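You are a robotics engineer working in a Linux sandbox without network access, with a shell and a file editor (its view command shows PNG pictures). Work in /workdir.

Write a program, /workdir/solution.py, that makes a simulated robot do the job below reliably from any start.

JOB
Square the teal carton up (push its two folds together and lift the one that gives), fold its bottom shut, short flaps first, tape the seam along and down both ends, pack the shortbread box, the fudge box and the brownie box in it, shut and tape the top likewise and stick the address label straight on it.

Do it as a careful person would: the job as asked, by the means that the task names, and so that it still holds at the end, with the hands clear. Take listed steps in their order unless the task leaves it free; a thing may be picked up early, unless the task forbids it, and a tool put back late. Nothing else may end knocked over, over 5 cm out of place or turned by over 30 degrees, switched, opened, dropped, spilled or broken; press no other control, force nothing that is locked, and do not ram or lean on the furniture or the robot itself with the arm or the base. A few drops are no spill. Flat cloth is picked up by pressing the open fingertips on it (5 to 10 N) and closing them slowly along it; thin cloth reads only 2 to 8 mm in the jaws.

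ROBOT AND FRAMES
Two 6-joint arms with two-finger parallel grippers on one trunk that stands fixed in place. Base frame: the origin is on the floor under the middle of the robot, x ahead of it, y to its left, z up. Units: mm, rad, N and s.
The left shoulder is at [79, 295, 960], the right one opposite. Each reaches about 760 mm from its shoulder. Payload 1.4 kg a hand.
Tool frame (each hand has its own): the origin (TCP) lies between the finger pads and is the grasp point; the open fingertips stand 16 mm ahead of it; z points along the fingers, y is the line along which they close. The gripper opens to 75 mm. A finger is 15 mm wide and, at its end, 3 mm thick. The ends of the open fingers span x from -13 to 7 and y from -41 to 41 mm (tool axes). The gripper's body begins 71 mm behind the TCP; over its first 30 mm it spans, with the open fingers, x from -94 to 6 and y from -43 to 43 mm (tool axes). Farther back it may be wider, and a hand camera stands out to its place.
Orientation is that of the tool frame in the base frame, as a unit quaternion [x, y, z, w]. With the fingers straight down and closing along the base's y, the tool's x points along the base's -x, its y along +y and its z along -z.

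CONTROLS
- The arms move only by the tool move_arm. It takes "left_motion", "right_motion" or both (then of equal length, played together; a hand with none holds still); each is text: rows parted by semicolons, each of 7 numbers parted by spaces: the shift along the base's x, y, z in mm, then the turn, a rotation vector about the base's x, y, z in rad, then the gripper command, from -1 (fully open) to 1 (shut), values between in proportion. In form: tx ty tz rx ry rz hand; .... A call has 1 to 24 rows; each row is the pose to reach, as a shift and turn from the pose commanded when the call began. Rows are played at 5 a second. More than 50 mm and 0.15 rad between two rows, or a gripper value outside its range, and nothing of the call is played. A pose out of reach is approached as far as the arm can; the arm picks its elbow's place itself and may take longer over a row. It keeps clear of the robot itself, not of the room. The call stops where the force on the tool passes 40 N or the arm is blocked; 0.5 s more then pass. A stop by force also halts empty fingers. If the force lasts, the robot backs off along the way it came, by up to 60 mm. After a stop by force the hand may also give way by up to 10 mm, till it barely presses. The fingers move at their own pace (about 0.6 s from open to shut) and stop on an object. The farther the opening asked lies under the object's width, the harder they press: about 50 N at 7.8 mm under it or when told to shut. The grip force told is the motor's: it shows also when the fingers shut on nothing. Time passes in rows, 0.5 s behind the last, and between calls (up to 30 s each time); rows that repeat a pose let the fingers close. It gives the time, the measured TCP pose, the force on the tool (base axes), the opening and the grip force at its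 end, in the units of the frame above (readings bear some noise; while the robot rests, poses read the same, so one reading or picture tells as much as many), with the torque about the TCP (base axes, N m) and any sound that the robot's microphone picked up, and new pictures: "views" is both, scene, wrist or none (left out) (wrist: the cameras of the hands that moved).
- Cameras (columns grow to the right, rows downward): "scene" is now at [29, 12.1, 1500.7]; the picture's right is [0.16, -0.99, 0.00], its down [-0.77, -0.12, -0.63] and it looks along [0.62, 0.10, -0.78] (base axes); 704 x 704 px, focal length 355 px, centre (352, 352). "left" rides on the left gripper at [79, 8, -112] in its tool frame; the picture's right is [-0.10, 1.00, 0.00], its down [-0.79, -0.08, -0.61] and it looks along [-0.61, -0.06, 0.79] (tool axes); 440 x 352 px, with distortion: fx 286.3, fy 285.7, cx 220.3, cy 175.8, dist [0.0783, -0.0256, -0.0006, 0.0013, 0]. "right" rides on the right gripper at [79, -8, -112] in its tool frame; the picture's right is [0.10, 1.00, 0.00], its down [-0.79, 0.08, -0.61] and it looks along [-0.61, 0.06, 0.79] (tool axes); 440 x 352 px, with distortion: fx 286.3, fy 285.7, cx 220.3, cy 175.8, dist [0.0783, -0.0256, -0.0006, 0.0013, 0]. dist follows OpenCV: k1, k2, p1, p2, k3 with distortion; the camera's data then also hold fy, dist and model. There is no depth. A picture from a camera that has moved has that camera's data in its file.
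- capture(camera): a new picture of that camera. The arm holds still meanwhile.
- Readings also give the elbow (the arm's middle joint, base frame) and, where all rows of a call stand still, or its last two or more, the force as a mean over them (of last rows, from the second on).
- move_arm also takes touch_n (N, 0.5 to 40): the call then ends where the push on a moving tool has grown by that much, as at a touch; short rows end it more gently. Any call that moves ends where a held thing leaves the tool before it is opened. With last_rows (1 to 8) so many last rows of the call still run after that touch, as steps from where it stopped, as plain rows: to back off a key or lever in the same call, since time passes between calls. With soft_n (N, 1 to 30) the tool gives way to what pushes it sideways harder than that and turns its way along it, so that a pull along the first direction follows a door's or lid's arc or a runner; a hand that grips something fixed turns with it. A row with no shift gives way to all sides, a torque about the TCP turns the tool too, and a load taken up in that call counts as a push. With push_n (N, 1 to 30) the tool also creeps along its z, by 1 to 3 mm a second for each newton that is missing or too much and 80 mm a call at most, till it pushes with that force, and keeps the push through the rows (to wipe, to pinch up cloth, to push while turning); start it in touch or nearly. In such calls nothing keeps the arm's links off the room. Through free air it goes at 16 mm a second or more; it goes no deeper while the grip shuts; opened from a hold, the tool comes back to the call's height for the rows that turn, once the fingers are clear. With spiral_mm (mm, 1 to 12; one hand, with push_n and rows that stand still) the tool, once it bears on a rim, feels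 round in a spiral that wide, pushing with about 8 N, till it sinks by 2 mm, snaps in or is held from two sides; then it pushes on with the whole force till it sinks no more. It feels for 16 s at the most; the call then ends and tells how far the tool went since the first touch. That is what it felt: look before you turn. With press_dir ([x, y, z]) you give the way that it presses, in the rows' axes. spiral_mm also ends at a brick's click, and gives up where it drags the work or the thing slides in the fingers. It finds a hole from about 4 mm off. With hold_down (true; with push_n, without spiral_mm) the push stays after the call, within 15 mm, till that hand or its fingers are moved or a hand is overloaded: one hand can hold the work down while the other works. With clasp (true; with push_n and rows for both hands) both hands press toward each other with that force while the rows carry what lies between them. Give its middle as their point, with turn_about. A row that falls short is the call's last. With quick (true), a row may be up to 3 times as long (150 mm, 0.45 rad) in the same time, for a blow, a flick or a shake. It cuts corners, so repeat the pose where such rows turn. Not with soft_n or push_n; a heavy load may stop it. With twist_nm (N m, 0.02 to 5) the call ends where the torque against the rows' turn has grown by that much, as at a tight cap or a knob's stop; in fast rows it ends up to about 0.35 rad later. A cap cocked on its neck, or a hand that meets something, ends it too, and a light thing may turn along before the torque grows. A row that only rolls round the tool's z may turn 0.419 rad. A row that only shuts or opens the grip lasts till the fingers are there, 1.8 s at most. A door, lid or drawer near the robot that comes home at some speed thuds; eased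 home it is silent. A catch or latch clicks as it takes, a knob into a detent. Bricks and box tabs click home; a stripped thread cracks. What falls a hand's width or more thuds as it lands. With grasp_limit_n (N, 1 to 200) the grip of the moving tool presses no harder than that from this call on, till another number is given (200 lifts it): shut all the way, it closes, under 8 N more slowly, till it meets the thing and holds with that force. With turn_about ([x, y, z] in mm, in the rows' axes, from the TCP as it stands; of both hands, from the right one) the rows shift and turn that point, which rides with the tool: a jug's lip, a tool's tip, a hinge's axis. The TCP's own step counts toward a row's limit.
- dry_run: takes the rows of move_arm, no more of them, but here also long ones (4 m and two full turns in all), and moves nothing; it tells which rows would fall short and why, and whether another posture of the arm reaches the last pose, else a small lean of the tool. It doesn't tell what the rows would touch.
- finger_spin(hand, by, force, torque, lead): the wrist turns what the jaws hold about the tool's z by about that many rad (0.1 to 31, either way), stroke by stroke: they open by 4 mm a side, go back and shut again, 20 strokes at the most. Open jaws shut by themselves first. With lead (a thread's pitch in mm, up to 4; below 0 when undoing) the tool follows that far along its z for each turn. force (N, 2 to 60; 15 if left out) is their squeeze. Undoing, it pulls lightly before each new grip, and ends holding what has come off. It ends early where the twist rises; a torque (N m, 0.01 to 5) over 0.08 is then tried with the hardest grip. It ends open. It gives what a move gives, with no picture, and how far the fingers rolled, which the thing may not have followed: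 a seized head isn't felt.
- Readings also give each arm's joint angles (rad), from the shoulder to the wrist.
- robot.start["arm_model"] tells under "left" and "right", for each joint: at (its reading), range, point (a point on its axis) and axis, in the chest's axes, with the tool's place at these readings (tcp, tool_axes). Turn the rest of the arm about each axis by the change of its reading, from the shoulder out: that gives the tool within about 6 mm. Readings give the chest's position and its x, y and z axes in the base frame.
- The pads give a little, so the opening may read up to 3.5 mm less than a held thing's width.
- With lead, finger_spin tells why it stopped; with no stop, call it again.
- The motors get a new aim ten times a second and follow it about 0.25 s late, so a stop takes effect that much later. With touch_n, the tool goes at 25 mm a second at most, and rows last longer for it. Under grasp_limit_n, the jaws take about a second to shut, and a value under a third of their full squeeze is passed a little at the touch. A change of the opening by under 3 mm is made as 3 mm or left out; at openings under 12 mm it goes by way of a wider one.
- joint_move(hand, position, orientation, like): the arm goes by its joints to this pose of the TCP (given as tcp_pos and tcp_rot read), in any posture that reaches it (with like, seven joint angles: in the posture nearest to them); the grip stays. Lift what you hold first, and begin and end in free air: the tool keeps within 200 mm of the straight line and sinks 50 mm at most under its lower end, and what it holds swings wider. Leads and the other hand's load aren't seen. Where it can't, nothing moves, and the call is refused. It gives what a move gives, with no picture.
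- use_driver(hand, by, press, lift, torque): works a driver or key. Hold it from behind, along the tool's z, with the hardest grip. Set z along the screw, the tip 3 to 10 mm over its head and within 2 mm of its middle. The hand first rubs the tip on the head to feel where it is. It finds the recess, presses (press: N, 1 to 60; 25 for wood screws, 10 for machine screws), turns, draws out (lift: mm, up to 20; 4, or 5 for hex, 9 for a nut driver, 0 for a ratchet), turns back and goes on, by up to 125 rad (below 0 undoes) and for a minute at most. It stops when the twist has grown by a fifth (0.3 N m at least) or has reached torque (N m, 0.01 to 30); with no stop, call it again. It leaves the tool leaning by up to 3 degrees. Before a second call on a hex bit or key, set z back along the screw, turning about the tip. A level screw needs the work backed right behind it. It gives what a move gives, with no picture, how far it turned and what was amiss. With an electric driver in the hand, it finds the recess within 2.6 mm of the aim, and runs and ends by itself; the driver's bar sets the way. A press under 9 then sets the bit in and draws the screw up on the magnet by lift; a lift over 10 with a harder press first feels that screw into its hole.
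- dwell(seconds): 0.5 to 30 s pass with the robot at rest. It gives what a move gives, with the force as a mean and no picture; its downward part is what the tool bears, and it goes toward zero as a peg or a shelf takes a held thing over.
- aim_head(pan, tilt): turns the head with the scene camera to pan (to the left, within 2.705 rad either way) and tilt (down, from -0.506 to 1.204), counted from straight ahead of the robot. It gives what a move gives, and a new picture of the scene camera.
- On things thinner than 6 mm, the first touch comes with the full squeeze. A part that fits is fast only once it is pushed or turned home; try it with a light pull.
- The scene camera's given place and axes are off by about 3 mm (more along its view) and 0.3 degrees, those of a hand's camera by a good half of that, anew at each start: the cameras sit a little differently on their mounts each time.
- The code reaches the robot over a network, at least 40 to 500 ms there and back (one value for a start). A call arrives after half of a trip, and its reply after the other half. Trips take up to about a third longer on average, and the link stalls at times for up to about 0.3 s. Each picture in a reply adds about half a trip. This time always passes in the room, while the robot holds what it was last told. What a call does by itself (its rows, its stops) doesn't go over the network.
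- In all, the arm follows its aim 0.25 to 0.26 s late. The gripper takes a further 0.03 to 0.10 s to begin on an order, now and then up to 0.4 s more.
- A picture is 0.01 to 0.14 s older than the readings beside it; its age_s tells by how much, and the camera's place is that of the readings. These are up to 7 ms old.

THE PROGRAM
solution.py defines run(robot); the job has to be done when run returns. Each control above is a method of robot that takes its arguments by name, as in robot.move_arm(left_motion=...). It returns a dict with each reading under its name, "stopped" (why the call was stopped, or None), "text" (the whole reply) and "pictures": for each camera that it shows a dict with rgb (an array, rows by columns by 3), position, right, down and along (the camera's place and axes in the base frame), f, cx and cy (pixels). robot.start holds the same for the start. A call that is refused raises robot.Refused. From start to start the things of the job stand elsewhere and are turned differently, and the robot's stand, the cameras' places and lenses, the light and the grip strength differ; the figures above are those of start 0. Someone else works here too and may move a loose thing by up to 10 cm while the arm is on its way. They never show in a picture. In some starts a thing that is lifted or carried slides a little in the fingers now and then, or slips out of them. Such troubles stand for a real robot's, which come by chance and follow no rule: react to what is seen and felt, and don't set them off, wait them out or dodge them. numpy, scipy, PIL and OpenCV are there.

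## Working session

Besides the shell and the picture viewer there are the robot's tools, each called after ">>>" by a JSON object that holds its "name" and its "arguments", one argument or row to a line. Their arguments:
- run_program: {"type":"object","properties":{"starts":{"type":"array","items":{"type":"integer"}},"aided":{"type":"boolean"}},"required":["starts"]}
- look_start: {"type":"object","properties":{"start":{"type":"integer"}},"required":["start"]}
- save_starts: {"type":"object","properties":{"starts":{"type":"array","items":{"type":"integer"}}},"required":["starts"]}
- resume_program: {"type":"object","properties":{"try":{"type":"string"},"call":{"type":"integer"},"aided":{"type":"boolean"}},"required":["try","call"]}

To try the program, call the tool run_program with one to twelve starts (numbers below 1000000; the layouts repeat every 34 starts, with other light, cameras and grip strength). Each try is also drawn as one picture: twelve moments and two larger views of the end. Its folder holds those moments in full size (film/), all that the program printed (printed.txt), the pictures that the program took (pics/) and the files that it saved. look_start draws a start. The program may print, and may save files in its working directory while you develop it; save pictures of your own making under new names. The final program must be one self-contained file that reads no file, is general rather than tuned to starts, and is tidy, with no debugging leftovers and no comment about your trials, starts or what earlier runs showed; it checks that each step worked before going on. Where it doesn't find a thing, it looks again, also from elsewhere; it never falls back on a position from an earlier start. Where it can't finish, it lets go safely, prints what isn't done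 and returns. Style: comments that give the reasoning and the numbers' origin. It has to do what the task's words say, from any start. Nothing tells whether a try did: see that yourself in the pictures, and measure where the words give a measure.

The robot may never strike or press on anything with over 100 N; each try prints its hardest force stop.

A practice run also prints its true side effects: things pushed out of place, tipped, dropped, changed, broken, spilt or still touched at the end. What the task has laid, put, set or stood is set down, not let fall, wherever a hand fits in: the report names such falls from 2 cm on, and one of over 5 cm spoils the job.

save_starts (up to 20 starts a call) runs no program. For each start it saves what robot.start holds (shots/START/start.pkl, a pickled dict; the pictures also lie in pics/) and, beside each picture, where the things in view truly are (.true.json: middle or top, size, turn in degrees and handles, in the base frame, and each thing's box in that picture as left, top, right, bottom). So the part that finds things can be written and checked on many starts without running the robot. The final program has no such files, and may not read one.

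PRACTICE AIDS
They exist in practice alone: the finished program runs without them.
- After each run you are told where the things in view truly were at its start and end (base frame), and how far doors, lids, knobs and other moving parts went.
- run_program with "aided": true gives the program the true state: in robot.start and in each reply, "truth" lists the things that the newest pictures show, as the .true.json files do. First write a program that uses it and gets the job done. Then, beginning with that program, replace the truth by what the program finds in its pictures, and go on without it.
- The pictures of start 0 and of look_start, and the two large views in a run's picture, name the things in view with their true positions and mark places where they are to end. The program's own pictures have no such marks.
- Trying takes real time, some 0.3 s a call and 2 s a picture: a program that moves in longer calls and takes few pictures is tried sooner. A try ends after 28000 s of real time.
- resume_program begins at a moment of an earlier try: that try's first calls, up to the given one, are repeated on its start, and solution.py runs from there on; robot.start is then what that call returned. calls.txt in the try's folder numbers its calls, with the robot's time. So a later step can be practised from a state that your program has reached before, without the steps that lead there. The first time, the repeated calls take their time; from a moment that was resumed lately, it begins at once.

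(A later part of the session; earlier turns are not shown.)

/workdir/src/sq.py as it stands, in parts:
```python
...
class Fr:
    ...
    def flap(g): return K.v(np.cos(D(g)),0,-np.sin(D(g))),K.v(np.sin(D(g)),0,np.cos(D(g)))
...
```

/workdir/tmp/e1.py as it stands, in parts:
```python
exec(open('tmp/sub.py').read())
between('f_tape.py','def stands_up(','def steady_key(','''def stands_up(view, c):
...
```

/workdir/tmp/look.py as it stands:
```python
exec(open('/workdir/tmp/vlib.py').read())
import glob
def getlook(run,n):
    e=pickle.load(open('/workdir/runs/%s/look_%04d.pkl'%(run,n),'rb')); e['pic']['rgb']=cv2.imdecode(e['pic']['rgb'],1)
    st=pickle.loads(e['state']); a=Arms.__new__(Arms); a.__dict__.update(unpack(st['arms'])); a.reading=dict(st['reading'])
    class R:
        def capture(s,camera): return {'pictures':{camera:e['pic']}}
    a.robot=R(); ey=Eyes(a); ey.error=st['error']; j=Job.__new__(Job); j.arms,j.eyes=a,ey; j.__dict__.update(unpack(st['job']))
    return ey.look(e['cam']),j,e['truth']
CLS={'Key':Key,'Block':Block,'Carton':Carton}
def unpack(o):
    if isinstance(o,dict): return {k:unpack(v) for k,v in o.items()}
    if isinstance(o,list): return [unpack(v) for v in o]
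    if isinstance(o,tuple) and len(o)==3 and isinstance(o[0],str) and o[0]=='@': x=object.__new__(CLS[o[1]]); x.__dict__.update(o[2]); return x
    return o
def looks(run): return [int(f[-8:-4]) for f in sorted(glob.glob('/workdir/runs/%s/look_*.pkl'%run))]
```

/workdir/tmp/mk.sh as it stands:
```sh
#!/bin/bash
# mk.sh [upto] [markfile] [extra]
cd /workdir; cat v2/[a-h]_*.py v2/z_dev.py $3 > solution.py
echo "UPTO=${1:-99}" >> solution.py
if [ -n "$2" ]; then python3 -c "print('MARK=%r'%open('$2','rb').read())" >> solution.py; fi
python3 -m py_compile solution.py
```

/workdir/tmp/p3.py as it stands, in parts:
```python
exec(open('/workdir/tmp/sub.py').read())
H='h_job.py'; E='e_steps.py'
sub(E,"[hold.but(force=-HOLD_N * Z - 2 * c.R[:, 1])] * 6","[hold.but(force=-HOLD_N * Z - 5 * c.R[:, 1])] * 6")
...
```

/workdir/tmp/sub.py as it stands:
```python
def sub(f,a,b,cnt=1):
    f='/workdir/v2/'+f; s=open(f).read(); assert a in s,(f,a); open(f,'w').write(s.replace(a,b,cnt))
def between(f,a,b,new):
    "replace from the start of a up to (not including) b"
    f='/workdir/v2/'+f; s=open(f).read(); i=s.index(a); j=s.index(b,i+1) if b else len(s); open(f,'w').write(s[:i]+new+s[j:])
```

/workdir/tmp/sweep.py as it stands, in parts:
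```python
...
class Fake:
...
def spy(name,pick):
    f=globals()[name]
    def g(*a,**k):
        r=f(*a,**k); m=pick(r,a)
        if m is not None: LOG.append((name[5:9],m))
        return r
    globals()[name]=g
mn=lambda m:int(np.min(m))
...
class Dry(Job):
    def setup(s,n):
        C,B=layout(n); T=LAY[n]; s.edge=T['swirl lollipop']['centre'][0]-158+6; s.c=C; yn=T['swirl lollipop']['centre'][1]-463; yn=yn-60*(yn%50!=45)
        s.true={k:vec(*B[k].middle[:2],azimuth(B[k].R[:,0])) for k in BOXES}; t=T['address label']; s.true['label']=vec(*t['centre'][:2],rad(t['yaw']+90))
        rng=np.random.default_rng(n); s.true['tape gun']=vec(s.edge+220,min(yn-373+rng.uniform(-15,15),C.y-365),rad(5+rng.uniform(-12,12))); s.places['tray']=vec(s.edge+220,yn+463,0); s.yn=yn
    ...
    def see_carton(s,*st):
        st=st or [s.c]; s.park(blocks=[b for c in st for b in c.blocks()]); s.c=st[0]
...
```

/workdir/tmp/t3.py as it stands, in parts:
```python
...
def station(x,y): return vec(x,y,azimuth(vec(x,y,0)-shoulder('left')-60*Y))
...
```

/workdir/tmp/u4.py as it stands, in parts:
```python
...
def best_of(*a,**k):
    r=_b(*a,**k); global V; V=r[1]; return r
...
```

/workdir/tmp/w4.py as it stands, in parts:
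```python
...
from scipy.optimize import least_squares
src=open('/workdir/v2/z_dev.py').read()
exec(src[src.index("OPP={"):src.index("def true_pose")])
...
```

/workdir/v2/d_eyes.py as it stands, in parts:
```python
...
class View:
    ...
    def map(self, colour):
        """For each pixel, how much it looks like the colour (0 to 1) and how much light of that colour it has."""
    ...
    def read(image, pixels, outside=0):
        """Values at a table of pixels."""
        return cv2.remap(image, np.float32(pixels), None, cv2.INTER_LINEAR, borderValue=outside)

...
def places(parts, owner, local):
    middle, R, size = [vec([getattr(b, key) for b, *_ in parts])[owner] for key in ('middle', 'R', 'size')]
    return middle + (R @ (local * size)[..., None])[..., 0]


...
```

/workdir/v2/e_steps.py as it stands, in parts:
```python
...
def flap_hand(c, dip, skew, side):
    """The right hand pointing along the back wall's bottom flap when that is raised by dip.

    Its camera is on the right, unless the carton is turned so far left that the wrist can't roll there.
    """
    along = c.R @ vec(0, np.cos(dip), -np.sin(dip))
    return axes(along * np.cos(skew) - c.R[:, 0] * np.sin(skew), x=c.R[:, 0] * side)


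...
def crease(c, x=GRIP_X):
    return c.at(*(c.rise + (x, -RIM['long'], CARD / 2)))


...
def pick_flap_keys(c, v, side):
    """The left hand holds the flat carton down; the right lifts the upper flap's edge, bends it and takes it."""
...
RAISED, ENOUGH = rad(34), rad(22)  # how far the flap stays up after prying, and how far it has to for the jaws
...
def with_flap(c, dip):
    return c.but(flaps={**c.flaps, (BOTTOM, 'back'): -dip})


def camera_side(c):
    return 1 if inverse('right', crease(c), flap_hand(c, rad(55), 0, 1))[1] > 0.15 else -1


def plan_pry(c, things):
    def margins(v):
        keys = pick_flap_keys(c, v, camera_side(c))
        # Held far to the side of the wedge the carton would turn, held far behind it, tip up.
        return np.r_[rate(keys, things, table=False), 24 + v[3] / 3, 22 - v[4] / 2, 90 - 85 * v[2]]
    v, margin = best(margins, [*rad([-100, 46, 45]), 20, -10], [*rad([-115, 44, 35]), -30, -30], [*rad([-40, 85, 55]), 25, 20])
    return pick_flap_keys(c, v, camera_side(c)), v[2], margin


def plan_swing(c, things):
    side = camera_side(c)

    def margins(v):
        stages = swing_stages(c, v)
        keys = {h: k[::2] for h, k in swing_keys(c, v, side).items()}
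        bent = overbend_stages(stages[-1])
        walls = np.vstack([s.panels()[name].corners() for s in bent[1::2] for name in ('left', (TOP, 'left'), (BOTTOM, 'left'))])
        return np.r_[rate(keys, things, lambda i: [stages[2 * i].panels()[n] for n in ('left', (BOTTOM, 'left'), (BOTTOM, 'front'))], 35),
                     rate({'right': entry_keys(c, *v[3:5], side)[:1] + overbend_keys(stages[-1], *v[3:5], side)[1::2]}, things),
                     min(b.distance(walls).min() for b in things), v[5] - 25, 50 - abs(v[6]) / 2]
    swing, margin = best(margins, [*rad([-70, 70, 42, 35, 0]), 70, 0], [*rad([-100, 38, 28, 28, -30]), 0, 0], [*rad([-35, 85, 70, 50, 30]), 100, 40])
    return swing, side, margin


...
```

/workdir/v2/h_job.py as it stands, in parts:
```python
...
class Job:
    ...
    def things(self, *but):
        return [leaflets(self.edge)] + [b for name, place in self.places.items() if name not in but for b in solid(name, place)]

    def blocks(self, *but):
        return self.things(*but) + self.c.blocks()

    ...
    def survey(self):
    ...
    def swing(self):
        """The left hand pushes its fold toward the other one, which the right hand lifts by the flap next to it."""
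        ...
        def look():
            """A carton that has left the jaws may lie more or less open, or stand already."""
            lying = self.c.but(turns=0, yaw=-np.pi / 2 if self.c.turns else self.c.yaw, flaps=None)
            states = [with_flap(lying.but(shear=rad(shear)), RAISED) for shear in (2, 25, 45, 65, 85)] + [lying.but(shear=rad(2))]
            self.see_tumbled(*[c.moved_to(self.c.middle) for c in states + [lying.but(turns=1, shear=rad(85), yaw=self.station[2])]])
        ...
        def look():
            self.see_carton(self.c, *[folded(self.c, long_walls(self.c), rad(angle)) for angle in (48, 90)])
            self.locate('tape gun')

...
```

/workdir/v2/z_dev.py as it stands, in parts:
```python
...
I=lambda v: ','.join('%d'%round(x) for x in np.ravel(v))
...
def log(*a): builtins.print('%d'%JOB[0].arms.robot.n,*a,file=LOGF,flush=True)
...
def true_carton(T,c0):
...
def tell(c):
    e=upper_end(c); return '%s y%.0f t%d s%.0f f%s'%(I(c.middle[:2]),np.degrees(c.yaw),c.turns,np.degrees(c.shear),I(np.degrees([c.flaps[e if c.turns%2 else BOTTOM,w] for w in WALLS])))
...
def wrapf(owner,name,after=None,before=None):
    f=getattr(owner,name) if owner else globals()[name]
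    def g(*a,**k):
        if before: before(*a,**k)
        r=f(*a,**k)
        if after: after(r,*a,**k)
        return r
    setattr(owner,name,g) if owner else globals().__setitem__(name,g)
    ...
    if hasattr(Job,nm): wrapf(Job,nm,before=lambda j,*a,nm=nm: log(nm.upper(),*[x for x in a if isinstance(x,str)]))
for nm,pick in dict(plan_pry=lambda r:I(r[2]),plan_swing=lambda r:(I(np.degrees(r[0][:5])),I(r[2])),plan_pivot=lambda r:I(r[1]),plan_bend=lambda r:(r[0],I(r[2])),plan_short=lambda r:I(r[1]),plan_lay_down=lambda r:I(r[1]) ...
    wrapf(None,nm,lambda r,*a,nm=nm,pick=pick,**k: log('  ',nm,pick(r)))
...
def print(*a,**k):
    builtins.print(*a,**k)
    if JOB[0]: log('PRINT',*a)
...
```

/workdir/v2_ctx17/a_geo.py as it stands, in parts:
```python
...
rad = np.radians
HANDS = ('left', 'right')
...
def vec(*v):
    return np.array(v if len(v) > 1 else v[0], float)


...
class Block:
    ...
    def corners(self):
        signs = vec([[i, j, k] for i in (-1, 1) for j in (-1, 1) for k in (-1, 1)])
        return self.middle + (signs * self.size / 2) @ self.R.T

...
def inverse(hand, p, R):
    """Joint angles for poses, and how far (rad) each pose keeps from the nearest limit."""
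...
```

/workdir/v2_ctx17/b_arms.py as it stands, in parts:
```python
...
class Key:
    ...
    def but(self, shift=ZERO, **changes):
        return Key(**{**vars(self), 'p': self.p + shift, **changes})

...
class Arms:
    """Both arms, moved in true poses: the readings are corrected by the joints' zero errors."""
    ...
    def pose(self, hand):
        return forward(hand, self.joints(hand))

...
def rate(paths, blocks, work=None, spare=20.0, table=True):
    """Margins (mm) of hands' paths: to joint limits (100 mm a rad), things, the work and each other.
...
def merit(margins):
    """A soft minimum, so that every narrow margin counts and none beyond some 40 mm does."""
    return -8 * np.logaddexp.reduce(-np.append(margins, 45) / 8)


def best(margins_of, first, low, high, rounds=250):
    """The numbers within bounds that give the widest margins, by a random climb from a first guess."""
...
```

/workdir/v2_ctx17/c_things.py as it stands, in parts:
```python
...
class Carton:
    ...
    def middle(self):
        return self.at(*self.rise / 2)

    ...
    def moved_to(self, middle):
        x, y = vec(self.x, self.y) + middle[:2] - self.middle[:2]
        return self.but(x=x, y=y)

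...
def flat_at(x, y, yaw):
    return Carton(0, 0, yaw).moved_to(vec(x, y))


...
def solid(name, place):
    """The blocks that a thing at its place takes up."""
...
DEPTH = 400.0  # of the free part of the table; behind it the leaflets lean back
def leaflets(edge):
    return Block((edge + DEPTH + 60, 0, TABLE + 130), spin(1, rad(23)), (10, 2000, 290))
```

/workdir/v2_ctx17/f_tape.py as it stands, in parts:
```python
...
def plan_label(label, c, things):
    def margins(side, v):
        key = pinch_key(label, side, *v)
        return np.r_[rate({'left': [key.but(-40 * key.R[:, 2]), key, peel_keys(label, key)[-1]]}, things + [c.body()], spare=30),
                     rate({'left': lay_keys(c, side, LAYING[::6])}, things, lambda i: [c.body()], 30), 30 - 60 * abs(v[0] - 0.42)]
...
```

```bash
cd /workdir; export OMP_NUM_THREADS=1; cat > tmp/w5.py <<'E'
exec(open('/workdir/tmp/look.py').read())
import sys
for run,n in (('106_start71',179),('106_start80',203),('106_start50',138)):
    n=max(k for k in looks(run) if k<=n)
    v,j,T=getlook(run,n); print(run,'edge',j.edge,'station',j.station.round(1),'gun',j.gun_work.round(1),{k:I([*p[:2],np.degrees(p[2])]) for k,p in j.places.items()},I(j.c.middle))
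    c=with_flap(j.c,RAISED)
    for dx,dy,yaw in ((0,0,0),(0,0,-12),(0,0,12),(0,0,24),(0,25,0),(0,-25,0),(-30,0,0),(25,0,0)):
        cc=c.but(yaw=c.yaw+rad(yaw)).moved_to(c.middle+vec(dx,dy,0))
        s,side,m=plan_swing(cc,j.things()); print('  ',dx,dy,yaw,I(np.degrees(s[:5])),I(s[5:]),side,I(m),'%.0f'%merit(m))
E
time python3 tmp/w5.py
```

```text
106_start71 edge 196.0 station [ 452.  -187.8   -0.9] gun [ 350.3 -543.9    0.6] {'tray': '410,262,0', 'label': '481,50,0', 'shortbread box': '268,-2,-79', 'fudge box': '374,59,-14', 'tape gun': '350,-544,35', 'brownie box': '237,-545,-161'} 457,-241,746
   0 0 0 -47,85,42,50,30 100,0 1 32,1,54,-14,97,24,20,59,77,87,50,13,3,62,83,15,75,50 -16
   0 0 -12 -79,73,47,50,-10 100,0 1 4,-4,52,-12,96,44,71,59,50,77,24,31,38,63,101,2,75,50 -17
   0 0 12 -84,83,38,50,-28 96,0 1 19,5,52,20,103,40,62,38,22,91,24,16,23,56,99,36,71,50 -0
   0 0 24 -51,73,28,50,-14 100,15 -1 51,30,38,28,94,45,32,63,65,94,69,30,40,65,80,31,75,43 15
   0 25 0 -90,79,49,50,-14 100,0 1 16,-2,55,8,103,42,69,57,43,80,23,24,28,61,100,15,75,50 -6
   0 -25 0 -88,66,36,50,26 88,0 1 32,11,49,25,95,19,20,60,75,89,86,6,3,63,83,15,63,50 -5
   -30 0 0 -91,82,42,50,30 100,0 1 18,8,54,19,103,19,22,59,77,89,82,3,-23,62,84,45,75,50 -24
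   25 0 0 -90,68,50,50,-10 76,19 1 5,-5,50,7,97,43,74,59,49,78,29,22,32,63,96,14,51,41 -9
106_start80 edge 344.0 station [ 489.  -190.    -0.9] gun [ 462.1 -516.7    0.8] {'tray': '559,259,1', 'label': '527,17,-13', 'shortbread box': '407,46,160', 'fudge box': '428,114,-5', 'tape gun': '462,-517,43', 'brownie box': '385,183,2'} 478,-233,746
   0 0 0 -90,71,53,50,-10 87,0 1 6,-9,51,1,98,43,73,59,49,78,24,22,30,63,98,30,62,50 -12
   0 0 -12 -63,76,50,45,-3 98,2 1 4,-14,53,-14,95,39,66,59,54,71,17,24,29,62,99,30,73,49 -20
   0 0 12 -57,82,29,50,8 100,0 1 60,0,39,26,99,27,68,64,66,88,79,19,26,66,84,30,75,50 -1
   0 0 24 -59,82,40,50,-10 100,0 -1 66,22,53,22,97,57,50,64,66,93,69,41,49,66,81,30,75,50 14
   0 25 0 -43,71,34,49,-8 68,14 1 54,-1,47,-14,92,44,72,60,52,75,20,24,30,63,97,29,43,43 -16
   0 -25 0 -85,69,48,50,-13 100,0 1 7,-10,50,10,95,42,74,57,44,81,20,20,33,62,98,31,75,50 -12
   -30 0 0 -71,77,28,50,30 100,0 1 72,-8,38,27,98,26,41,59,77,87,91,9,-6,62,83,30,75,50 -13
   25 0 0 -63,77,50,50,28 96,0 1 5,-13,54,-13,96,34,42,59,76,83,51,26,42,62,81,30,71,50 -19
106_start50 edge 240.0 station [ 475.  -155.6   -0.8] gun [ 430.7 -525.2    0.8] {'tray': '460,309,0', 'label': '529,53,2', 'shortbread box': '312,22,11', 'brownie box': '281,-488,81', 'tape gun': '431,-525,43', 'fudge box': '420,92,51'} 477,-231,746
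   0 0 0 -67,76,28,50,30 100,0 1 51,-8,38,26,96,29,40,59,77,85,88,18,21,62,82,40,75,50 -9
   0 0 -12 -68,74,51,50,-1 100,0 1 11,-5,52,-13,95,42,71,64,61,70,21,26,28,66,99,25,75,50 -16
   0 0 12 -72,83,32,50,-25 100,0 1 26,9,43,27,102,46,74,43,27,88,31,22,38,57,97,34,75,50 5
   0 0 24 -61,81,30,50,-11 100,2 -1 64,39,41,28,100,55,40,64,66,93,75,40,49,66,80,30,75,49 19
   0 25 0 -48,85,30,50,-7 100,0 1 47,1,41,-14,100,43,71,61,54,75,17,24,28,64,98,32,75,50 -15
   0 -25 0 -96,56,37,50,-21 100,0 1 20,5,44,20,94,49,74,48,32,85,40,28,47,59,98,40,75,50 2
   -30 0 0 -75,85,31,50,30 100,0 1 19,7,42,26,102,26,38,59,77,87,91,9,-8,62,83,49,75,50 -10
   25 0 0 -66,75,52,50,27 99,0 1 14,-3,53,-12,96,35,35,60,75,82,51,24,39,63,81,15,74,50 -15
real	2m51.425s
user	2m50.309s
sys	0m0.132s
```

```bash
cd /workdir; cat tmp/mkl.sh; cat tmp/sweep.py; cat > tmp/x5.py <<'E'

def moved5(r,arms,*a,**k):
    if VERB5[0]:
        JOB[0].eyes.look(); c=true_carton(TRUTH,JOB[0].c)
        log('     ',*['%s miss %s'%(h[0],I(arms.pose(h)[0]-arms.goal[h].p)) for h in HANDS if h in k],'true',tell(c))
VERB5=[0]
wrapf(Arms,'move',moved5)
_move=Arms.move
def move5(arms,step=35.0,options=None,**paths):
    if VERB5[0] and len(paths)==2 and isinstance(paths['left'],list) and len(paths['left'])==11:
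        for i in range(0,11,2): _move(arms,step,options,**{h:p[i:i+2] for h,p in paths.items()})
    else: _move(arms,step,options,**paths)
Arms.move=move5
def prelude(job):
    job.see_carton(); VERB5[0]=1
    try: job.swing()
    except Trouble as t: print('T',t)
E
tmp/mkl.sh 106_start71 179 2 0 tmp/x5.py
```

```text
#!/bin/bash
# mkl.sh RUN n first upto [extra.py]: build a program that resumes at the look of call n
cd /workdir
python3 - <<PY
import pickle,glob
d=pickle.load(open(glob.glob('runs/$1*/look_%04d.pkl'%$2)[0],'rb'))
pickle.dump(($2,$3,pickle.loads(d['state'])),open('tmp/mark.pkl','wb'))
PY
tmp/mk.sh $4 tmp/mark.pkl $5
"""planning-only run of the Job on the layouts: perfect arms, believed = true"""
import sys,traceback
exec(open('/workdir/tmp/lib2.py').read())
class Fake:
    def __init__(s,n):
        s.start=pickle.load(open(f'/workdir/shots/{n}/start.pkl','rb')); s.t=0
        s.P={h:(vec(s.start[h+'_tcp_pos']),Rotation.from_quat(s.start[h+'_tcp_rot']).as_matrix(),-1) for h in SIDE}
    def rep(s):
        r={'stopped':None,'text':'heard rip'}
        for h,(p,R,g) in s.P.items():
            q,_=inverse(h,p+16*R[:,2],R); k=SIDE[h]
            if s.arms and s.arms.pending.get(h) is not None: q=s.arms.pending[h]
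            r.update({h+'_tcp_pos':p,h+'_tcp_rot':Rotation.from_matrix(R).as_quat(),h+'_grip_width':37.5*(1-g),h+'_joint angles':[-k*q[0],q[1],0,q[2],q[3],k*q[4]+np.pi/2,-k*q[5]]})
        return r
    arms=None
    def move_arm(s,**kw):
        for h in SIDE:
            if h+'_motion' in kw:
                rows=kw[h+'_motion'].split(';'); v=vec([float(x) for x in rows[-1].split()]); p,R,g=s.P[h]; s.P[h]=(p+v[:3],from_vector(v[3:6])@R,v[6])
        s.t+=0.8+len(rows)/5
        return s.rep()
    def __getattr__(s,k): return lambda **kw:s.rep()
_play=Arms.play
def play(s,rows,o): s.pending={**getattr(s,'pending',{}),**{h:solve(h,[r[-1][3]])[0][0] for h,r in rows.items()}}; s.robot.arms=s; _play(s,rows,o)
Arms.play=play
LOG=[]
def spy(name,pick):
    f=globals()[name]
    def g(*a,**k):
        r=f(*a,**k); m=pick(r,a)
        if m is not None: LOG.append((name[5:9],m))
        return r
    globals()[name]=g
mn=lambda m:int(np.min(m))
spy('plan_pry',lambda r,a:mn(r[2])); spy('plan_swing',lambda r,a:mn(r[2])); spy('plan_bend',lambda r,a:mn(r[2])); spy('plan_short',lambda r,a:mn(r[1])); spy('plan_lay_down',lambda r,a:mn(r[1])); spy('plan_upright',lambda r,a:r[0][0]+str(mn(r[2]))+' '+I(r[3]*(1,57,100))); spy('plan_steady',lambda r,a:mn(r[1]))
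spy('plan_rake',lambda r,a:'%d,%d'%(mn(r[2]),57*r[1][0])); spy('plan_pack',lambda r,a:mn(r[2])); spy('plan_press',lambda r,a:mn(r[2])); spy('plan_label',lambda r,a:mn(r[2])); spy('plan_pivot',lambda r,a:mn(r[1]))
spy('plan_relay',lambda r,a:r and '%s%s>%s:%d'%(a[1][0],r[1][0].upper(),I(r[4].middle[:2]),r[0]))
class Dry(Job):
    def setup(s,n):
        C,B=layout(n); T=LAY[n]; s.edge=T['swirl lollipop']['centre'][0]-158+6; s.c=C; yn=T['swirl lollipop']['centre'][1]-463; yn=yn-60*(yn%50!=45)
        s.true={k:vec(*B[k].middle[:2],azimuth(B[k].R[:,0])) for k in BOXES}; t=T['address label']; s.true['label']=vec(*t['centre'][:2],rad(t['yaw']+90))
        rng=np.random.default_rng(n); s.true['tape gun']=vec(s.edge+220,min(yn-373+rng.uniform(-15,15),C.y-365),rad(5+rng.uniform(-12,12))); s.places['tray']=vec(s.edge+220,yn+463,0); s.yn=yn
    def find_flat(s): travel(s.arms,[UNKNOWN],**REST)
    def calibrate(s,v,blocks,near):
        for h in HANDS:
            for k in calibration_keys(h,s.c,blocks,near) if FULL else []: s.reach(blocks,**{h:k})
    def locate(s,name):
        p=s.places.pop(name,None); p=s.true[name] if p is None else p
        s.park(blocks=[UNKNOWN])
        if FULL: s.look_at(*p[:2],LOOKS[name][2],200+1.2*LOOKS[name][3])
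        s.places[name]=p
    def see_tumbled(s,*st):
        s.park(blocks=[b for c in st for b in c.blocks()]); s.look_at(*st[0].middle[:2],110,380,[vec(29,12,1500)],[b for c in st for b in c.blocks()]); s.see_carton()
    def look_again(s,*a): pass
    def carton_unmoved(s): pass
    def hold(s,*a): pass
    def see_label(s): s.see_carton(); return label_place(s.c)
    def see_carton(s,*st):
        st=st or [s.c]; s.park(blocks=[b for c in st for b in c.blocks()]); s.c=st[0]
    def pry_flap(s):
        keys=plan_pry(s.c,s.things())[0]; s.reach(**{h:k[0] for h,k in keys.items()}); s.arms.move(**{h:k[1:] for h,k in keys.items()}); s.c=with_flap(s.c,RAISED); s.see_carton()
    def attempt(s,step,*a,**k): return step(*a)
Eyes.look=lambda s,c='scene':None
stands_up=lambda *a:0; taped=lambda *a:True; find=lambda *a:[]; fit_carton=lambda v,c,*a:(c,1)
args=sys.argv[1:]; FULL='full' in args; upto=int(([a[2:] for a in args if a.startswith('to')]+[99])[0])
for n in [int(a) for a in args if a.isdigit()]:
    LOG.clear(); job=Dry(Fake(n)); job.setup(n); t=time.time(); end='ok'
    try:
        for i,(name,step) in enumerate(job.steps()[:upto]): step(); LOG.append(('|',''))
    except Trouble as e: end='FAIL %s %s'%(e,[(f.name,f.lineno) for f in traceback.extract_tb(e.__traceback__)][1:-1])
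    print(n,'e%d y%d'%(job.edge,job.yn),I(job.station[:2]),' '.join('%s%s'%(a if a!='rela' else '',b) for a,b in LOG if a=='|' or not isinstance(b,int) or b<12 or a=='pres'),end,'%ds/%ds'%(job.arms.robot.t,time.time()-t),flush=True)
```

>>> {"name": "resume_program", "arguments": {
  "try": "106_start71",
  "call": 179,
  "aided": true
}}

```text
start 71: the program ran to its end; ended at 489 s after 43 calls; force stops 0; side effects: oc carton left is still touched; oc carton back bottom is still touched; picture: runs/115_start71/film.png
truly, at the start (base frame, mm): teal carton middle [375.0, -205.0, 742.0], turned -90.0 degrees; shortbread box middle [281.0, -4.0, 759.0], turned 100.0 degrees; teal carton inside top [330.0, -205.0, 818.0], turned -90.0 degrees; fudge box middle [406.0, -51.0, 756.0], turned -8.0 degrees; brownie box middle [560.0, -170.0, 758.0], turned -90.0 degrees; address label middle [493.0, 45.0, 815.0], turned -90.0 degrees; teal carton front bottom flap middle [286.0, -205.0, 742.0], turned to 0.0 degrees (shut 90.0, open 0.0); teal carton back bottom flap middle [286.0, -355.0, 751.0], turned to 0.0 degrees (shut 90.0, open 0.0); teal carton left bottom flap middle [290.0, -175.0, 748.0], turned to 0.0 degrees (shut 90.0, open 0.0); teal carton back wall middle [375.0, -355.0, 751.0], turned to 178.0 degrees (shut 90.0, open 0.0); teal carton left wall middle [375.0, -175.0, 748.0], turned to 2.0 degrees (shut 90.0, open 0.0); swirl lollipop middle [348.0, 258.0, 779.0], turned -90.0 degrees; peppermint stick middle [301.0, 258.0, 772.0], turned 0.0 degrees; red-dotted tree biscuit middle [455.0, 192.0, 779.0], turned 0.0 degrees; teal carton left top flap middle [460.0, -175.0, 748.0], turned to 0.0 degrees (shut 90.0, open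 0.0); teal carton front top flap middle [464.0, -205.0, 742.0], turned to 0.0 degrees (shut 90.0, open 0.0)
truly, at the end (base frame, mm): teal carton middle [466.0, -174.0, 742.0], turned -90.0 degrees; shortbread box middle [281.0, -4.0, 759.0], turned 100.0 degrees; teal carton inside top [421.0, -174.0, 818.0], turned -90.0 degrees; fudge box middle [385.0, 54.0, 756.0], turned -15.0 degrees; address label middle [493.0, 45.0, 815.0], turned -90.0 degrees; teal carton left wall middle [465.0, -144.0, 748.0], turned to 2.0 degrees (shut 90.0, open 0.0); teal carton back bottom flap middle [393.0, -325.0, 781.0], turned to -52.8 degrees (shut 90.0, open 0.0); teal carton front bottom flap middle [377.0, -175.0, 742.0], turned to 0.0 degrees (shut 90.0, open 0.0); teal carton front top flap middle [555.0, -173.0, 743.0], turned to 1.2 degrees (shut 90.0, open 0.0); teal carton left top flap middle [550.0, -143.0, 749.0], turned to -0.8 degrees (shut 90.0, open 0.0); teal carton left bottom flap middle [381.0, -145.0, 748.0], turned to 0.0 degrees (shut 90.0, open 0.0); teal carton right bottom flap middle [382.0, -355.0, 744.0], turned to -0.1 degrees (shut 90.0, open 0.0); teal carton back wall middle [467.0, -324.0, 751.0], turned to 178.0 degrees (shut 90.0, open 0.0); teal carton back top flap middle [556.0, -323.0, 751.0], turned to -0.7 degrees (shut 90.0, open 0.0); carton leaflet middle [691.0, -231.0, 873.0], turned -90.0 degrees; label feeder middle [531.0, 45.0, 777.0], turned -90.0 degrees
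truly, parts that move: teal carton front bottom flap turns from 90 (shut) to 0 (open) degrees: 0 at the start, 0 to 0 on the way, 0 at the end; teal carton back bottom flap turns from 90 (shut) to 0 (open) degrees: 0 at the start, -79.2 to 0.6 on the way, -52.8 at the end; teal carton left bottom flap turns from 90 (shut) to 0 (open) degrees: 0 at the start, 0 to 0 on the way, 0 at the end; teal carton back wall turns from 90 (shut) to 0 (open) degrees: 178 at the start, 178 to 178 on the way, 178 at the end; teal carton left wall turns from 90 (shut) to 0 (open) degrees: 2 at the start, 2 to 2 on the way, 2 at the end; teal carton left top flap turns from 90 (shut) to 0 (open) degrees: 0 at the start, -0.8 to 0 on the way, -0.8 at the end; teal carton front top flap turns from 90 (shut) to 0 (open) degrees: 0 at the start, 0 to 1.2 on the way, 1.2 at the end; teal carton back top flap turns from 90 (shut) to 0 (open) degrees: 0 at the start, -0.7 to 0 on the way, -0.7 at the end
T the flap is not in the jaws
```

```bash
cd /workdir; cut -c1-150 runs/115_start71/log.txt | grep -v '  fit'
```

```text
180   carton 30 0.83 459,-247 y-89 t0 s2 f0,0,0,0 true 465,-249 y-90 t0 s2 f0,0,-32,0
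180 SWING
180 PRY_FLAP
180    plan_pry 17,12,9,18,18,78,12,31,23,17
183       l miss 0,0,2 r miss -1,0,-1 true 465,-248 y-90 t0 s2 f0,0,-32,0
184   carton 15 0.72 457,-242 y-87 t0 s2 f0,0,0,0 true 465,-248 y-90 t0 s2 f0,0,-32,0
184    plan_pry 20,10,9,17,17,77,13,32,21,15
186       l miss 0,1,2 r miss 0,0,1 true 465,-248 y-90 t0 s2 f0,0,-32,0
188       l miss -6,2,0 r miss -1,-1,5 true 465,-248 y-90 t0 s2 f0,0,-32,0
190       r miss 6,3,4 true 465,-249 y-90 t0 s2 f0,0,-32,0
192       r miss 3,3,0 true 465,-249 y-90 t0 s2 f0,0,-32,0
194       r miss 1,2,-1 true 465,-249 y-90 t0 s2 f0,0,-32,0
196       r miss 3,2,0 true 465,-249 y-90 t0 s2 f0,0,-32,0
198       r miss 3,3,0 true 465,-249 y-90 t0 s2 f0,0,-32,0
200       r miss 1,2,0 true 465,-249 y-90 t0 s2 f0,0,-32,0
202       r miss -13,-2,-5 true 465,-249 y-90 t0 s2 f0,0,-33,0
204       r miss 7,3,6 true 465,-249 y-89 t0 s2 f0,0,-40,0
206       r miss 4,-1,5 true 465,-249 y-90 t0 s2 f0,0,-47,0
208       r miss 5,1,4 true 465,-249 y-90 t0 s2 f0,0,-54,0
210       r miss -2,0,-1 true 466,-249 y-90 t0 s2 f0,0,-55,0
212       r miss 2,0,2 true 466,-249 y-90 t0 s2 f0,0,-59,0
214       r miss 6,1,5 true 466,-249 y-90 t0 s2 f0,0,-67,0
216       r miss 9,2,9 true 466,-249 y-90 t0 s2 f0,0,-79,0
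219       r miss -5,-1,-2 true 466,-249 y-89 t0 s2 f0,0,-56,0
221       r miss -12,0,-9 true 466,-249 y-89 t0 s2 f0,0,-53,0
221   hold flap 0.0
221 PRINT T the flap is not in the jaws
221 PRINT
```

```bash
cd /workdir; sed -i 's/job.see_carton(); VERB5/job.see_carton(with_flap(job.c,RAISED)); VERB5/' tmp/x5.py; tmp/mkl.sh 106_start71 179 2 0 tmp/x5.py
```

```text
(no output)
```

>>> {"name": "resume_program", "arguments": {
  "try": "106_start71",
  "call": 179,
  "aided": true
}}

```text
start 71: the program ran to its end; ended at 517 s after 43 calls; force stops 0; side effects: none; picture: runs/116_start71/film.png
truly, at the start (base frame, mm): teal carton middle [375.0, -205.0, 742.0], turned -90.0 degrees; shortbread box middle [281.0, -4.0, 759.0], turned 100.0 degrees; teal carton inside top [330.0, -205.0, 818.0], turned -90.0 degrees; fudge box middle [406.0, -51.0, 756.0], turned -8.0 degrees; brownie box middle [560.0, -170.0, 758.0], turned -90.0 degrees; address label middle [493.0, 45.0, 815.0], turned -90.0 degrees; teal carton front bottom flap middle [286.0, -205.0, 742.0], turned to 0.0 degrees (shut 90.0, open 0.0); teal carton back bottom flap middle [286.0, -355.0, 751.0], turned to 0.0 degrees (shut 90.0, open 0.0); teal carton left bottom flap middle [290.0, -175.0, 748.0], turned to 0.0 degrees (shut 90.0, open 0.0); teal carton back wall middle [375.0, -355.0, 751.0], turned to 178.0 degrees (shut 90.0, open 0.0); teal carton left wall middle [375.0, -175.0, 748.0], turned to 2.0 degrees (shut 90.0, open 0.0); swirl lollipop middle [348.0, 258.0, 779.0], turned -90.0 degrees; peppermint stick middle [301.0, 258.0, 772.0], turned 0.0 degrees; red-dotted tree biscuit middle [455.0, 192.0, 779.0], turned 0.0 degrees; teal carton left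 top flap middle [460.0, -175.0, 748.0], turned to 0.0 degrees (shut 90.0, open 0.0); teal carton front top flap middle [464.0, -205.0, 742.0], turned to 0.0 degrees (shut 90.0, open 0.0)
truly, at the end (base frame, mm): teal carton front bottom flap middle [345.0, -436.0, 806.0], turned to -1.3 degrees (shut 90.0, open 0.0); red tape gun middle [354.0, -556.0, 769.0], turned 34.0 degrees; gingerbread fence middle [325.0, 758.0, 767.0], turned 0.0 degrees; grooved board middle [430.0, 530.0, 748.0], turned -90.0 degrees; gable with a door middle [455.0, 736.0, 813.0], turned 0.0 degrees; gable with a window middle [455.0, 780.0, 813.0], turned 0.0 degrees; biscuit holder middle [410.0, 802.0, 750.0], turned -90.0 degrees
truly, parts that move: teal carton front bottom flap turns from 90 (shut) to 0 (open) degrees: 0 at the start, -1.3 to 0.1 on the way, -1.3 at the end; teal carton back bottom flap turns from 90 (shut) to 0 (open) degrees: 0 at the start, -50 to 0 on the way, -25.1 at the end; teal carton left bottom flap turns from 90 (shut) to 0 (open) degrees: 0 at the start, 0 to 1.9 on the way, 1.9 at the end; teal carton back wall turns from 90 (shut) to 0 (open) degrees: 178 at the start, 142.1 to 178 on the way, 171.1 at the end; teal carton left wall turns from 90 (shut) to 0 (open) degrees: 2 at the start, 2 to 37.9 on the way, 8.9 at the end; teal carton left top flap turns from 90 (shut) to 0 (open) degrees: 0 at the start, -1.1 to 0 on the way, -1.1 at the end; teal carton front top flap turns from 90 (shut) to 0 (open) degrees: 0 at the start, 0 to 1.6 on the way, 0.6 at the end; teal carton right bottom flap turns from 90 (shut) to 0 (open) degrees: -0.1 at the start, -0.1 to 0.4 on the way, 0.4 at the end
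T the carton does not look as it should
```

```bash
cd /workdir; cut -c1-150 runs/116_start71/log.txt | grep -v '  fit'
```

```text
180   carton 30 0.99 459,-247 y-90 t0 s2 f0,0,-32,0 true 462,-246 y-88 t0 s2 f0,0,-32,0
180 SWING
180    plan_swing ('-45,85,28,50,28', '33,1,38,-14,99,22,19,59,76,88,70,10,6,60,83,14,73,50')
183       l miss -4,1,0 r miss -1,2,-2 true 465,-248 y-90 t0 s2 f0,0,-32,0
184   carton 12 0.98 459,-246 y-90 t0 s2 f0,0,-32,0 true 465,-248 y-90 t0 s2 f0,0,-32,0
186       l miss -2,2,-5 true 465,-248 y-90 t0 s2 f0,0,-32,0
188       r miss 7,-2,7 true 480,-248 y-90 t0 s2 f0,0,-47,0
188   hold flap 3.0
190       l miss 0,3,0 r miss 11,2,14 true 483,-245 y-89 t0 s16 f0,0,-47,0
192       l miss 3,2,3 r miss 11,9,16 true 484,-244 y-90 t0 s32 f0,0,-46,0
194       l miss 14,6,8 r miss 5,12,14 true 482,-252 y-96 t0 s38 f0,0,-43,0
196       l miss 27,-3,31 r miss -4,6,2 true 474,-246 y-101 t0 s31 f0,0,-46,0
198       l miss 36,11,35 r miss -9,-1,-4 true 471,-238 y-109 t0 s21 f0,0,-45,0
200       l miss 38,10,36 r miss -10,-7,-10 true 472,-233 y-113 t0 s10 f0,0,-45,0
200   hold flap 3.0
202       l miss 32,6,25 r miss -21,-12,-28 true 465,-234 y-115 t0 s2 f0,0,-47,0
204       l miss 5,0,0 true 461,-223 y-113 t0 s3 f0,0,-48,0
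206       l miss -1,2,4 true 461,-223 y-113 t0 s4 f0,0,-48,0
208       r miss -17,-57,-26 true 469,-197 y-111 t0 s2 f0,0,-49,0
211       r miss -4,0,-1 true 468,-232 y-101 t0 s16 f0,0,-30,0
211   hold flap 3.0
211 STAND
214       r miss -1,-1,3 true 452,-250 y-31 t0 s16 f-28,0,0,0
216       r miss 4,-2,6 true 484,-244 y-38 t0 s16 f-18,0,0,0
218       r miss 1,0,4 true 367,-325 y-51 t0 s9 f-25,0,-1,0
220       r miss 0,-2,2 true 381,-358 y-67 t0 s90 f-25,0,-1,0
221   carton 30 0.10 444,-180 y-55 t1 s88 f-28,0,-1,0 true 294,-384 y-95 t1 s88 f-25,0,-1,0
221   carton 30 0.07 454,-190 y-55 t1 s76 f-28,0,-2,2 true 297,-382 y-88 t1 s76 f-25,0,-1,2
221   carton 140 0.13 313,-262 y-83 t1 s89 f-27,0,1,5 true 294,-384 y-96 t1 s89 f-25,0,-1,5
221   carton 140 0.15 319,-285 y-86 t1 s74 f-27,0,0,5 true 298,-382 y-86 t1 s74 f-25,0,-1,5
221 PRINT T the carton does not look as it should
221 PRINT
```

```bash
cd /workdir; export OMP_NUM_THREADS=1; cat > tmp/w6.py <<'E'
import sys
A=sys.argv[1:]; sys.argv=sys.argv[:1]
exec(open('/workdir/tmp/sweep.py').read())
for n in map(int,A):
    job=Dry(Fake(n)); job.setup(n); job.survey()
    x,y,_=job.station
    things=[leaflets(job.edge)]+solid('label',job.places['label'])+solid('tape gun',job.gun_work)+solid('tray',job.places['tray'])
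    print(n,job.edge,I(job.station[:2]),'gun',I(job.gun_work[:2]),'label',I(job.places['label'][:2]))
    for yaw,dy in ((-90,0),(-78,0),(-66,0),(-58,0),(-78,-25),(-66,-25),(-66,25)):
        f=flat_at(0,0,rad(yaw)); reach=max(b.corners()[:,0].max() for b in f.blocks())
        f=f.moved_to(vec(min(x,475,job.edge+DEPTH-12-reach),max(job.gun_work[1]+290,y-75,-235)+dy))
        s,side,m=plan_swing(with_flap(f,RAISED),things); p=plan_pry(f,things)[2]
        print('   ',yaw,I(f.middle[:2]),side,I(np.degrees(s[:5])),'swing %.0f (%d@%d) work %d pry %d@%d'%(merit(m),m.min(),m.argmin(),m[3],p.min(),p.argmin()),flush=True)
E
(timeout 560 python3 tmp/w6.py 3 10 12 > tmp/o1 & timeout 560 python3 tmp/w6.py 13 16 28 > tmp/o2; wait); cat tmp/o1 tmp/o2
```

```text
3 196.0 452,-187 gun 381,-555 label 493,45
    -90 452,-235 1 -87,78,48,50,30 swing -9 (-1@12) work 9 pry 12@2
    -78 423,-235 1 -56,85,28,50,17 swing -16 (-10@12) work 26 pry -5@4
    -66 396,-235 -1 -66,85,31,50,17 swing 16 (28@3) work 28 pry -1@4
    -58 383,-235 -1 -57,85,43,50,9 swing 5 (8@1) work 18 pry -13@4
    -78 423,-260 1 -71,81,28,50,-30 swing -11 (-8@12) work 29 pry -9@4
    -66 396,-260 -1 -64,85,30,50,6 swing 14 (28@6) work 28 pry -1@4
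    -66 396,-210 1 -66,85,29,50,7 swing -27 (-22@11) work 29 pry -27@4
10 296.0 475,-135 gun 446,-467 label 556,82
    -90 475,-177 1 -82,83,38,50,-12 swing -4 (-3@1) work 22 pry 18@6
    -78 475,-177 1 -61,85,28,50,-17 swing 14 (24@1) work 27 pry 17@8
    -66 475,-177 1 -64,85,28,50,-3 swing 14 (20@11) work 30 pry 16@7
    -58 475,-177 -1 -57,70,29,50,-18 swing 22 (29@3) work 29 pry 29@9
    -78 475,-202 1 -57,57,28,50,-22 swing 15 (25@11) work 26 pry 16@9
    -66 475,-202 1 -65,78,28,50,-8 swing 13 (18@11) work 30 pry 15@9
    -66 475,-152 1 -63,85,28,50,-21 swing 16 (25@11) work 30 pry 16@7
12 346.0 491,-190 gun 496,-519 label 539,20
    -90 475,-229 1 -71,80,29,50,29 swing -12 (-11@1) work 26 pry 15@7
    -78 475,-229 1 -55,64,28,50,-24 swing 6 (11@1) work 26 pry 16@7
    -66 475,-229 -1 -58,64,28,50,1 swing 20 (29@3) work 29 pry 24@7
    -58 475,-229 -1 -58,76,28,50,-4 swing 22 (30@3) work 30 pry 23@7
    -78 475,-254 1 -56,80,28,50,3 swing 7 (16@11) work 26 pry 14@7
    -66 475,-254 -1 -60,75,28,50,-4 swing 20 (29@3) work 29 pry 20@7
    -66 475,-204 1 -50,53,28,50,-8 swing 12 (18@11) work 27 pry 14@7
13 196.0 452,-187 gun 381,-570 label 493,45
    -90 452,-235 1 -87,78,48,50,30 swing -9 (-1@12) work 9 pry 12@2
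    -78 423,-235 1 -56,85,28,50,17 swing -16 (-10@12) work 26 pry -5@4
    -66 396,-235 -1 -67,85,32,50,21 swing 18 (27@3) work 27 pry -1@4
    -58 383,-235 -1 -58,85,44,50,14 swing 6 (9@1) work 16 pry -13@4
    -78 423,-260 1 -71,81,28,50,-30 swing -11 (-8@12) work 29 pry -9@4
    -66 396,-260 -1 -67,85,30,50,12 swing 16 (28@3) work 28 pry -1@4
    -66 396,-210 1 -66,85,29,50,7 swing -27 (-22@11) work 29 pry -27@4
16 246.0 475,-156 gun 396,-491 label 528,56
    -90 475,-201 1 -68,79,28,50,-15 swing -11 (-10@1) work 26 pry 14@7
    -78 473,-201 1 -60,85,28,50,-18 swing 4 (6@1) work 27 pry 16@7
    -66 446,-201 1 -63,80,28,50,-3 swing 3 (9@12) work 29 pry 8@9
    -58 433,-201 -1 -57,85,29,50,-13 swing 16 (29@6) work 29 pry 20@9
    -78 473,-226 1 -73,85,33,50,-23 swing 5 (10@1) work 26 pry 15@9
    -66 446,-226 -1 -66,78,28,50,-11 swing 16 (26@6) work 30 pry 20@3
    -66 446,-176 1 -66,84,28,50,-30 swing 7 (16@11) work 30 pry 9@9
28 246.0 475,-135 gun 431,-448 label 517,82
    -90 475,-158 1 -87,83,54,49,-7 swing -9 (-5@1) work 0 pry 17@6
    -78 473,-158 1 -73,84,36,50,-17 swing -7 (-6@1) work 24 pry 18@8
    -66 446,-158 1 -64,79,28,50,-29 swing 10 (20@11) work 30 pry 10@9
    -58 433,-158 1 -58,85,31,50,-5 swing 3 (9@11) work 28 pry 8@9
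    -78 473,-183 1 -57,82,29,50,-18 swing 1 (2@1) work 26 pry 17@7
    -66 446,-183 1 -67,85,28,50,-30 swing 6 (14@11) work 29 pry 8@9
    -66 446,-133 1 -57,61,28,50,-25 swing 13 (23@11) work 29 pry 13@9
```

```bash
cd /workdir; export OMP_NUM_THREADS=1; python3 - <<'E'
exec(open('tmp/sub.py').read())
between('e_steps.py','def camera_side(c):','''    def margins(v):
        stages = swing_stages''','''def plan_pry(c, things):
    def margins(side, v):
        # Held far to the side of the wedge the carton would turn, held far behind it, tip up.
        return np.r_[rate(pick_flap_keys(c, v, side), things, table=False), 24 + v[3] / 3, 22 - v[4] / 2, 90 - 85 * v[2]]
    bounds = [*rad([-100, 46, 45]), 20, -10], [*rad([-115, 44, 35]), -30, -30], [*rad([-40, 85, 55]), 25, 20]
    side, v, margin = best_of(margins, [(side, *bounds) for side in camera_sides(c)], 250)
    return pick_flap_keys(c, v, side), margin


def plan_swing(c, things):
''')
sub('e_steps.py','def plan_pry(c, things):','''def camera_sides(c):
    """The sides of the right hand's camera at which its wrist can roll to the flap."""
    return [side for side in (1, -1) if inverse('right', crease(c), flap_hand(c, rad(55), 0, side))[1] > 0.05] or [1]


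def plan_pry(c, things):''')
sub('e_steps.py','''    def margins(v):
        stages = swing_stages''','''    def margins(side, v):
        stages = swing_stages''')
sub('e_steps.py','''    swing, margin = best(margins, [*rad([-70, 70, 42, 35, 0]), 70, 0], [*rad([-100, 38, 28, 28, -30]), 0, 0], [*rad([-35, 85, 70, 50, 30]), 100, 40])
''','''    bounds = [*rad([-62, 78, 30, 48, -5]), 95, 0], [*rad([-100, 38, 28, 28, -30]), 0, 0], [*rad([-35, 85, 70, 50, 30]), 100, 40]
    side, swing, margin = best_of(margins, [(side, *bounds) for side in camera_sides(c)], 150)
''')
sub('e_steps.py','''    """The right hand pointing along the back wall's bottom flap when that is raised by dip.

    Its camera is on the right, unless the carton is turned so far left that the wrist can't roll there.
    """''','''    """The right hand pointing along the back wall's bottom flap when that is raised by dip; its camera is on the right for side 1."""''')
sub('z_dev.py','plan_pry=lambda r:I(r[2])','plan_pry=lambda r:I(r[1])')
sub('z_dev.py',"plan_swing=lambda r:(I(np.degrees(r[0][:5])),I(r[2]))","plan_swing=lambda r:(I(np.degrees(r[0][:5])),r[1],I(r[2]))")
s=open('tmp/sweep.py').read().replace("spy('plan_pry',lambda r,a:mn(r[2]))","spy('plan_pry',lambda r,a:mn(r[1]))"); open('tmp/sweep.py','w').write(s)
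s=open('tmp/w6.py').read().replace("plan_pry(f,things)[2]","plan_pry(f,things)[1]").replace("((-90,0),(-78,0),(-66,0),(-58,0),(-78,-25),(-66,-25),(-66,25))","((-90,0),(-78,0),(-72,0),(-66,0),(-60,0))").replace("side,I(np","camera_sides(f),side,I(np"); open('tmp/w6.py','w').write(s)
E
(timeout 560 python3 tmp/w6.py 3 10 12 > tmp/o1 & timeout 560 python3 tmp/w6.py 9 16 28 > tmp/o2; wait); cat tmp/o1 tmp/o2
```

```text
3 196.0 452,-187 gun 381,-555 label 493,45
    -90 452,-235 [1, -1] 1 -90,77,44,47,-18 swing -5 (-1@1) work 16 pry 12@2
    -78 423,-235 [1, -1] -1 -55,85,28,50,19 swing 16 (26@3) work 26 pry 7@4
    -72 409,-235 [1, -1] -1 -65,85,28,50,21 swing 18 (29@3) work 29 pry 6@4
    -66 396,-235 [1, -1] -1 -66,85,33,50,17 swing 16 (26@3) work 26 pry -1@4
    -60 386,-235 [-1] -1 -59,85,41,50,12 swing 8 (13@1) work 20 pry -11@4
10 296.0 475,-135 gun 446,-467 label 556,82
    -90 475,-177 [1, -1] 1 -81,85,37,49,-11 swing -4 (-3@1) work 23 pry 18@6
    -78 475,-177 [1, -1] -1 -55,79,28,50,10 swing 16 (26@3) work 26 pry 17@9
    -72 475,-177 [1, -1] -1 -62,67,28,50,0 swing 18 (28@3) work 28 pry 20@3
    -66 475,-177 [1, -1] -1 -66,65,28,50,-8 swing 19 (30@3) work 30 pry 23@3
    -60 475,-177 [1, -1] -1 -60,70,31,50,-15 swing 21 (28@3) work 28 pry 28@9
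12 346.0 491,-190 gun 496,-519 label 539,20
    -90 475,-229 [1, -1] -1 -69,54,29,49,28 swing -11 (-10@1) work 26 pry 15@7
    -78 475,-229 [1, -1] -1 -55,85,28,50,12 swing 9 (10@1) work 26 pry 18@9
    -72 475,-229 [1, -1] -1 -51,72,28,49,9 swing 17 (26@3) work 26 pry 21@3
    -66 475,-229 [1, -1] -1 -57,78,28,50,3 swing 20 (29@3) work 29 pry 24@7
    -60 475,-229 [-1] -1 -57,77,28,50,-3 swing 21 (30@3) work 30 pry 24@7
9 196.0 452,-176 gun 346,-476 label 493,145
    -90 452,-186 [1, -1] 1 -91,78,37,49,-15 swing 13 (20@15) work 24 pry 17@8
    -78 423,-186 [1, -1] -1 -78,85,28,50,12 swing 5 (9@6) work 30 pry 8@9
    -72 409,-186 [1, -1] -1 -74,85,29,50,6 swing 5 (10@6) work 28 pry 1@4
    -66 396,-186 [1, -1] -1 -66,85,33,50,2 swing 6 (11@6) work 27 pry -1@4
    -60 386,-186 [1, -1] -1 -57,85,41,50,-3 swing 4 (12@1) work 21 pry -11@4
16 246.0 475,-156 gun 396,-491 label 528,56
    -90 475,-201 [1, -1] -1 -48,85,33,50,18 swing -15 (-13@3) work -13 pry 14@7
    -78 473,-201 [1, -1] -1 -59,85,29,50,3 swing 4 (6@1) work 26 pry 17@9
    -72 459,-201 [1, -1] -1 -53,79,28,50,-3 swing 15 (26@3) work 26 pry 16@9
    -66 446,-201 [1, -1] -1 -62,72,28,50,-7 swing 16 (28@11) work 29 pry 18@9
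    -60 436,-201 [1, -1] -1 -60,85,30,50,-12 swing 16 (29@3) work 29 pry 20@9
28 246.0 475,-135 gun 431,-448 label 517,82
    -90 475,-158 [1, -1] -1 -35,38,28,46,28 swing -16 (-14@3) work -14 pry 17@6
    -78 473,-158 [1, -1] -1 -57,85,28,47,8 swing -1 (0@1) work 26 pry 18@9
    -72 459,-158 [1, -1] -1 -49,49,28,48,5 swing 14 (26@3) work 26 pry 16@9
    -66 446,-158 [1, -1] -1 -60,83,29,50,-1 swing 17 (28@3) work 28 pry 16@9
    -60 436,-158 [1, -1] -1 -59,85,29,50,-5 swing 17 (29@3) work 29 pry 18@9
```

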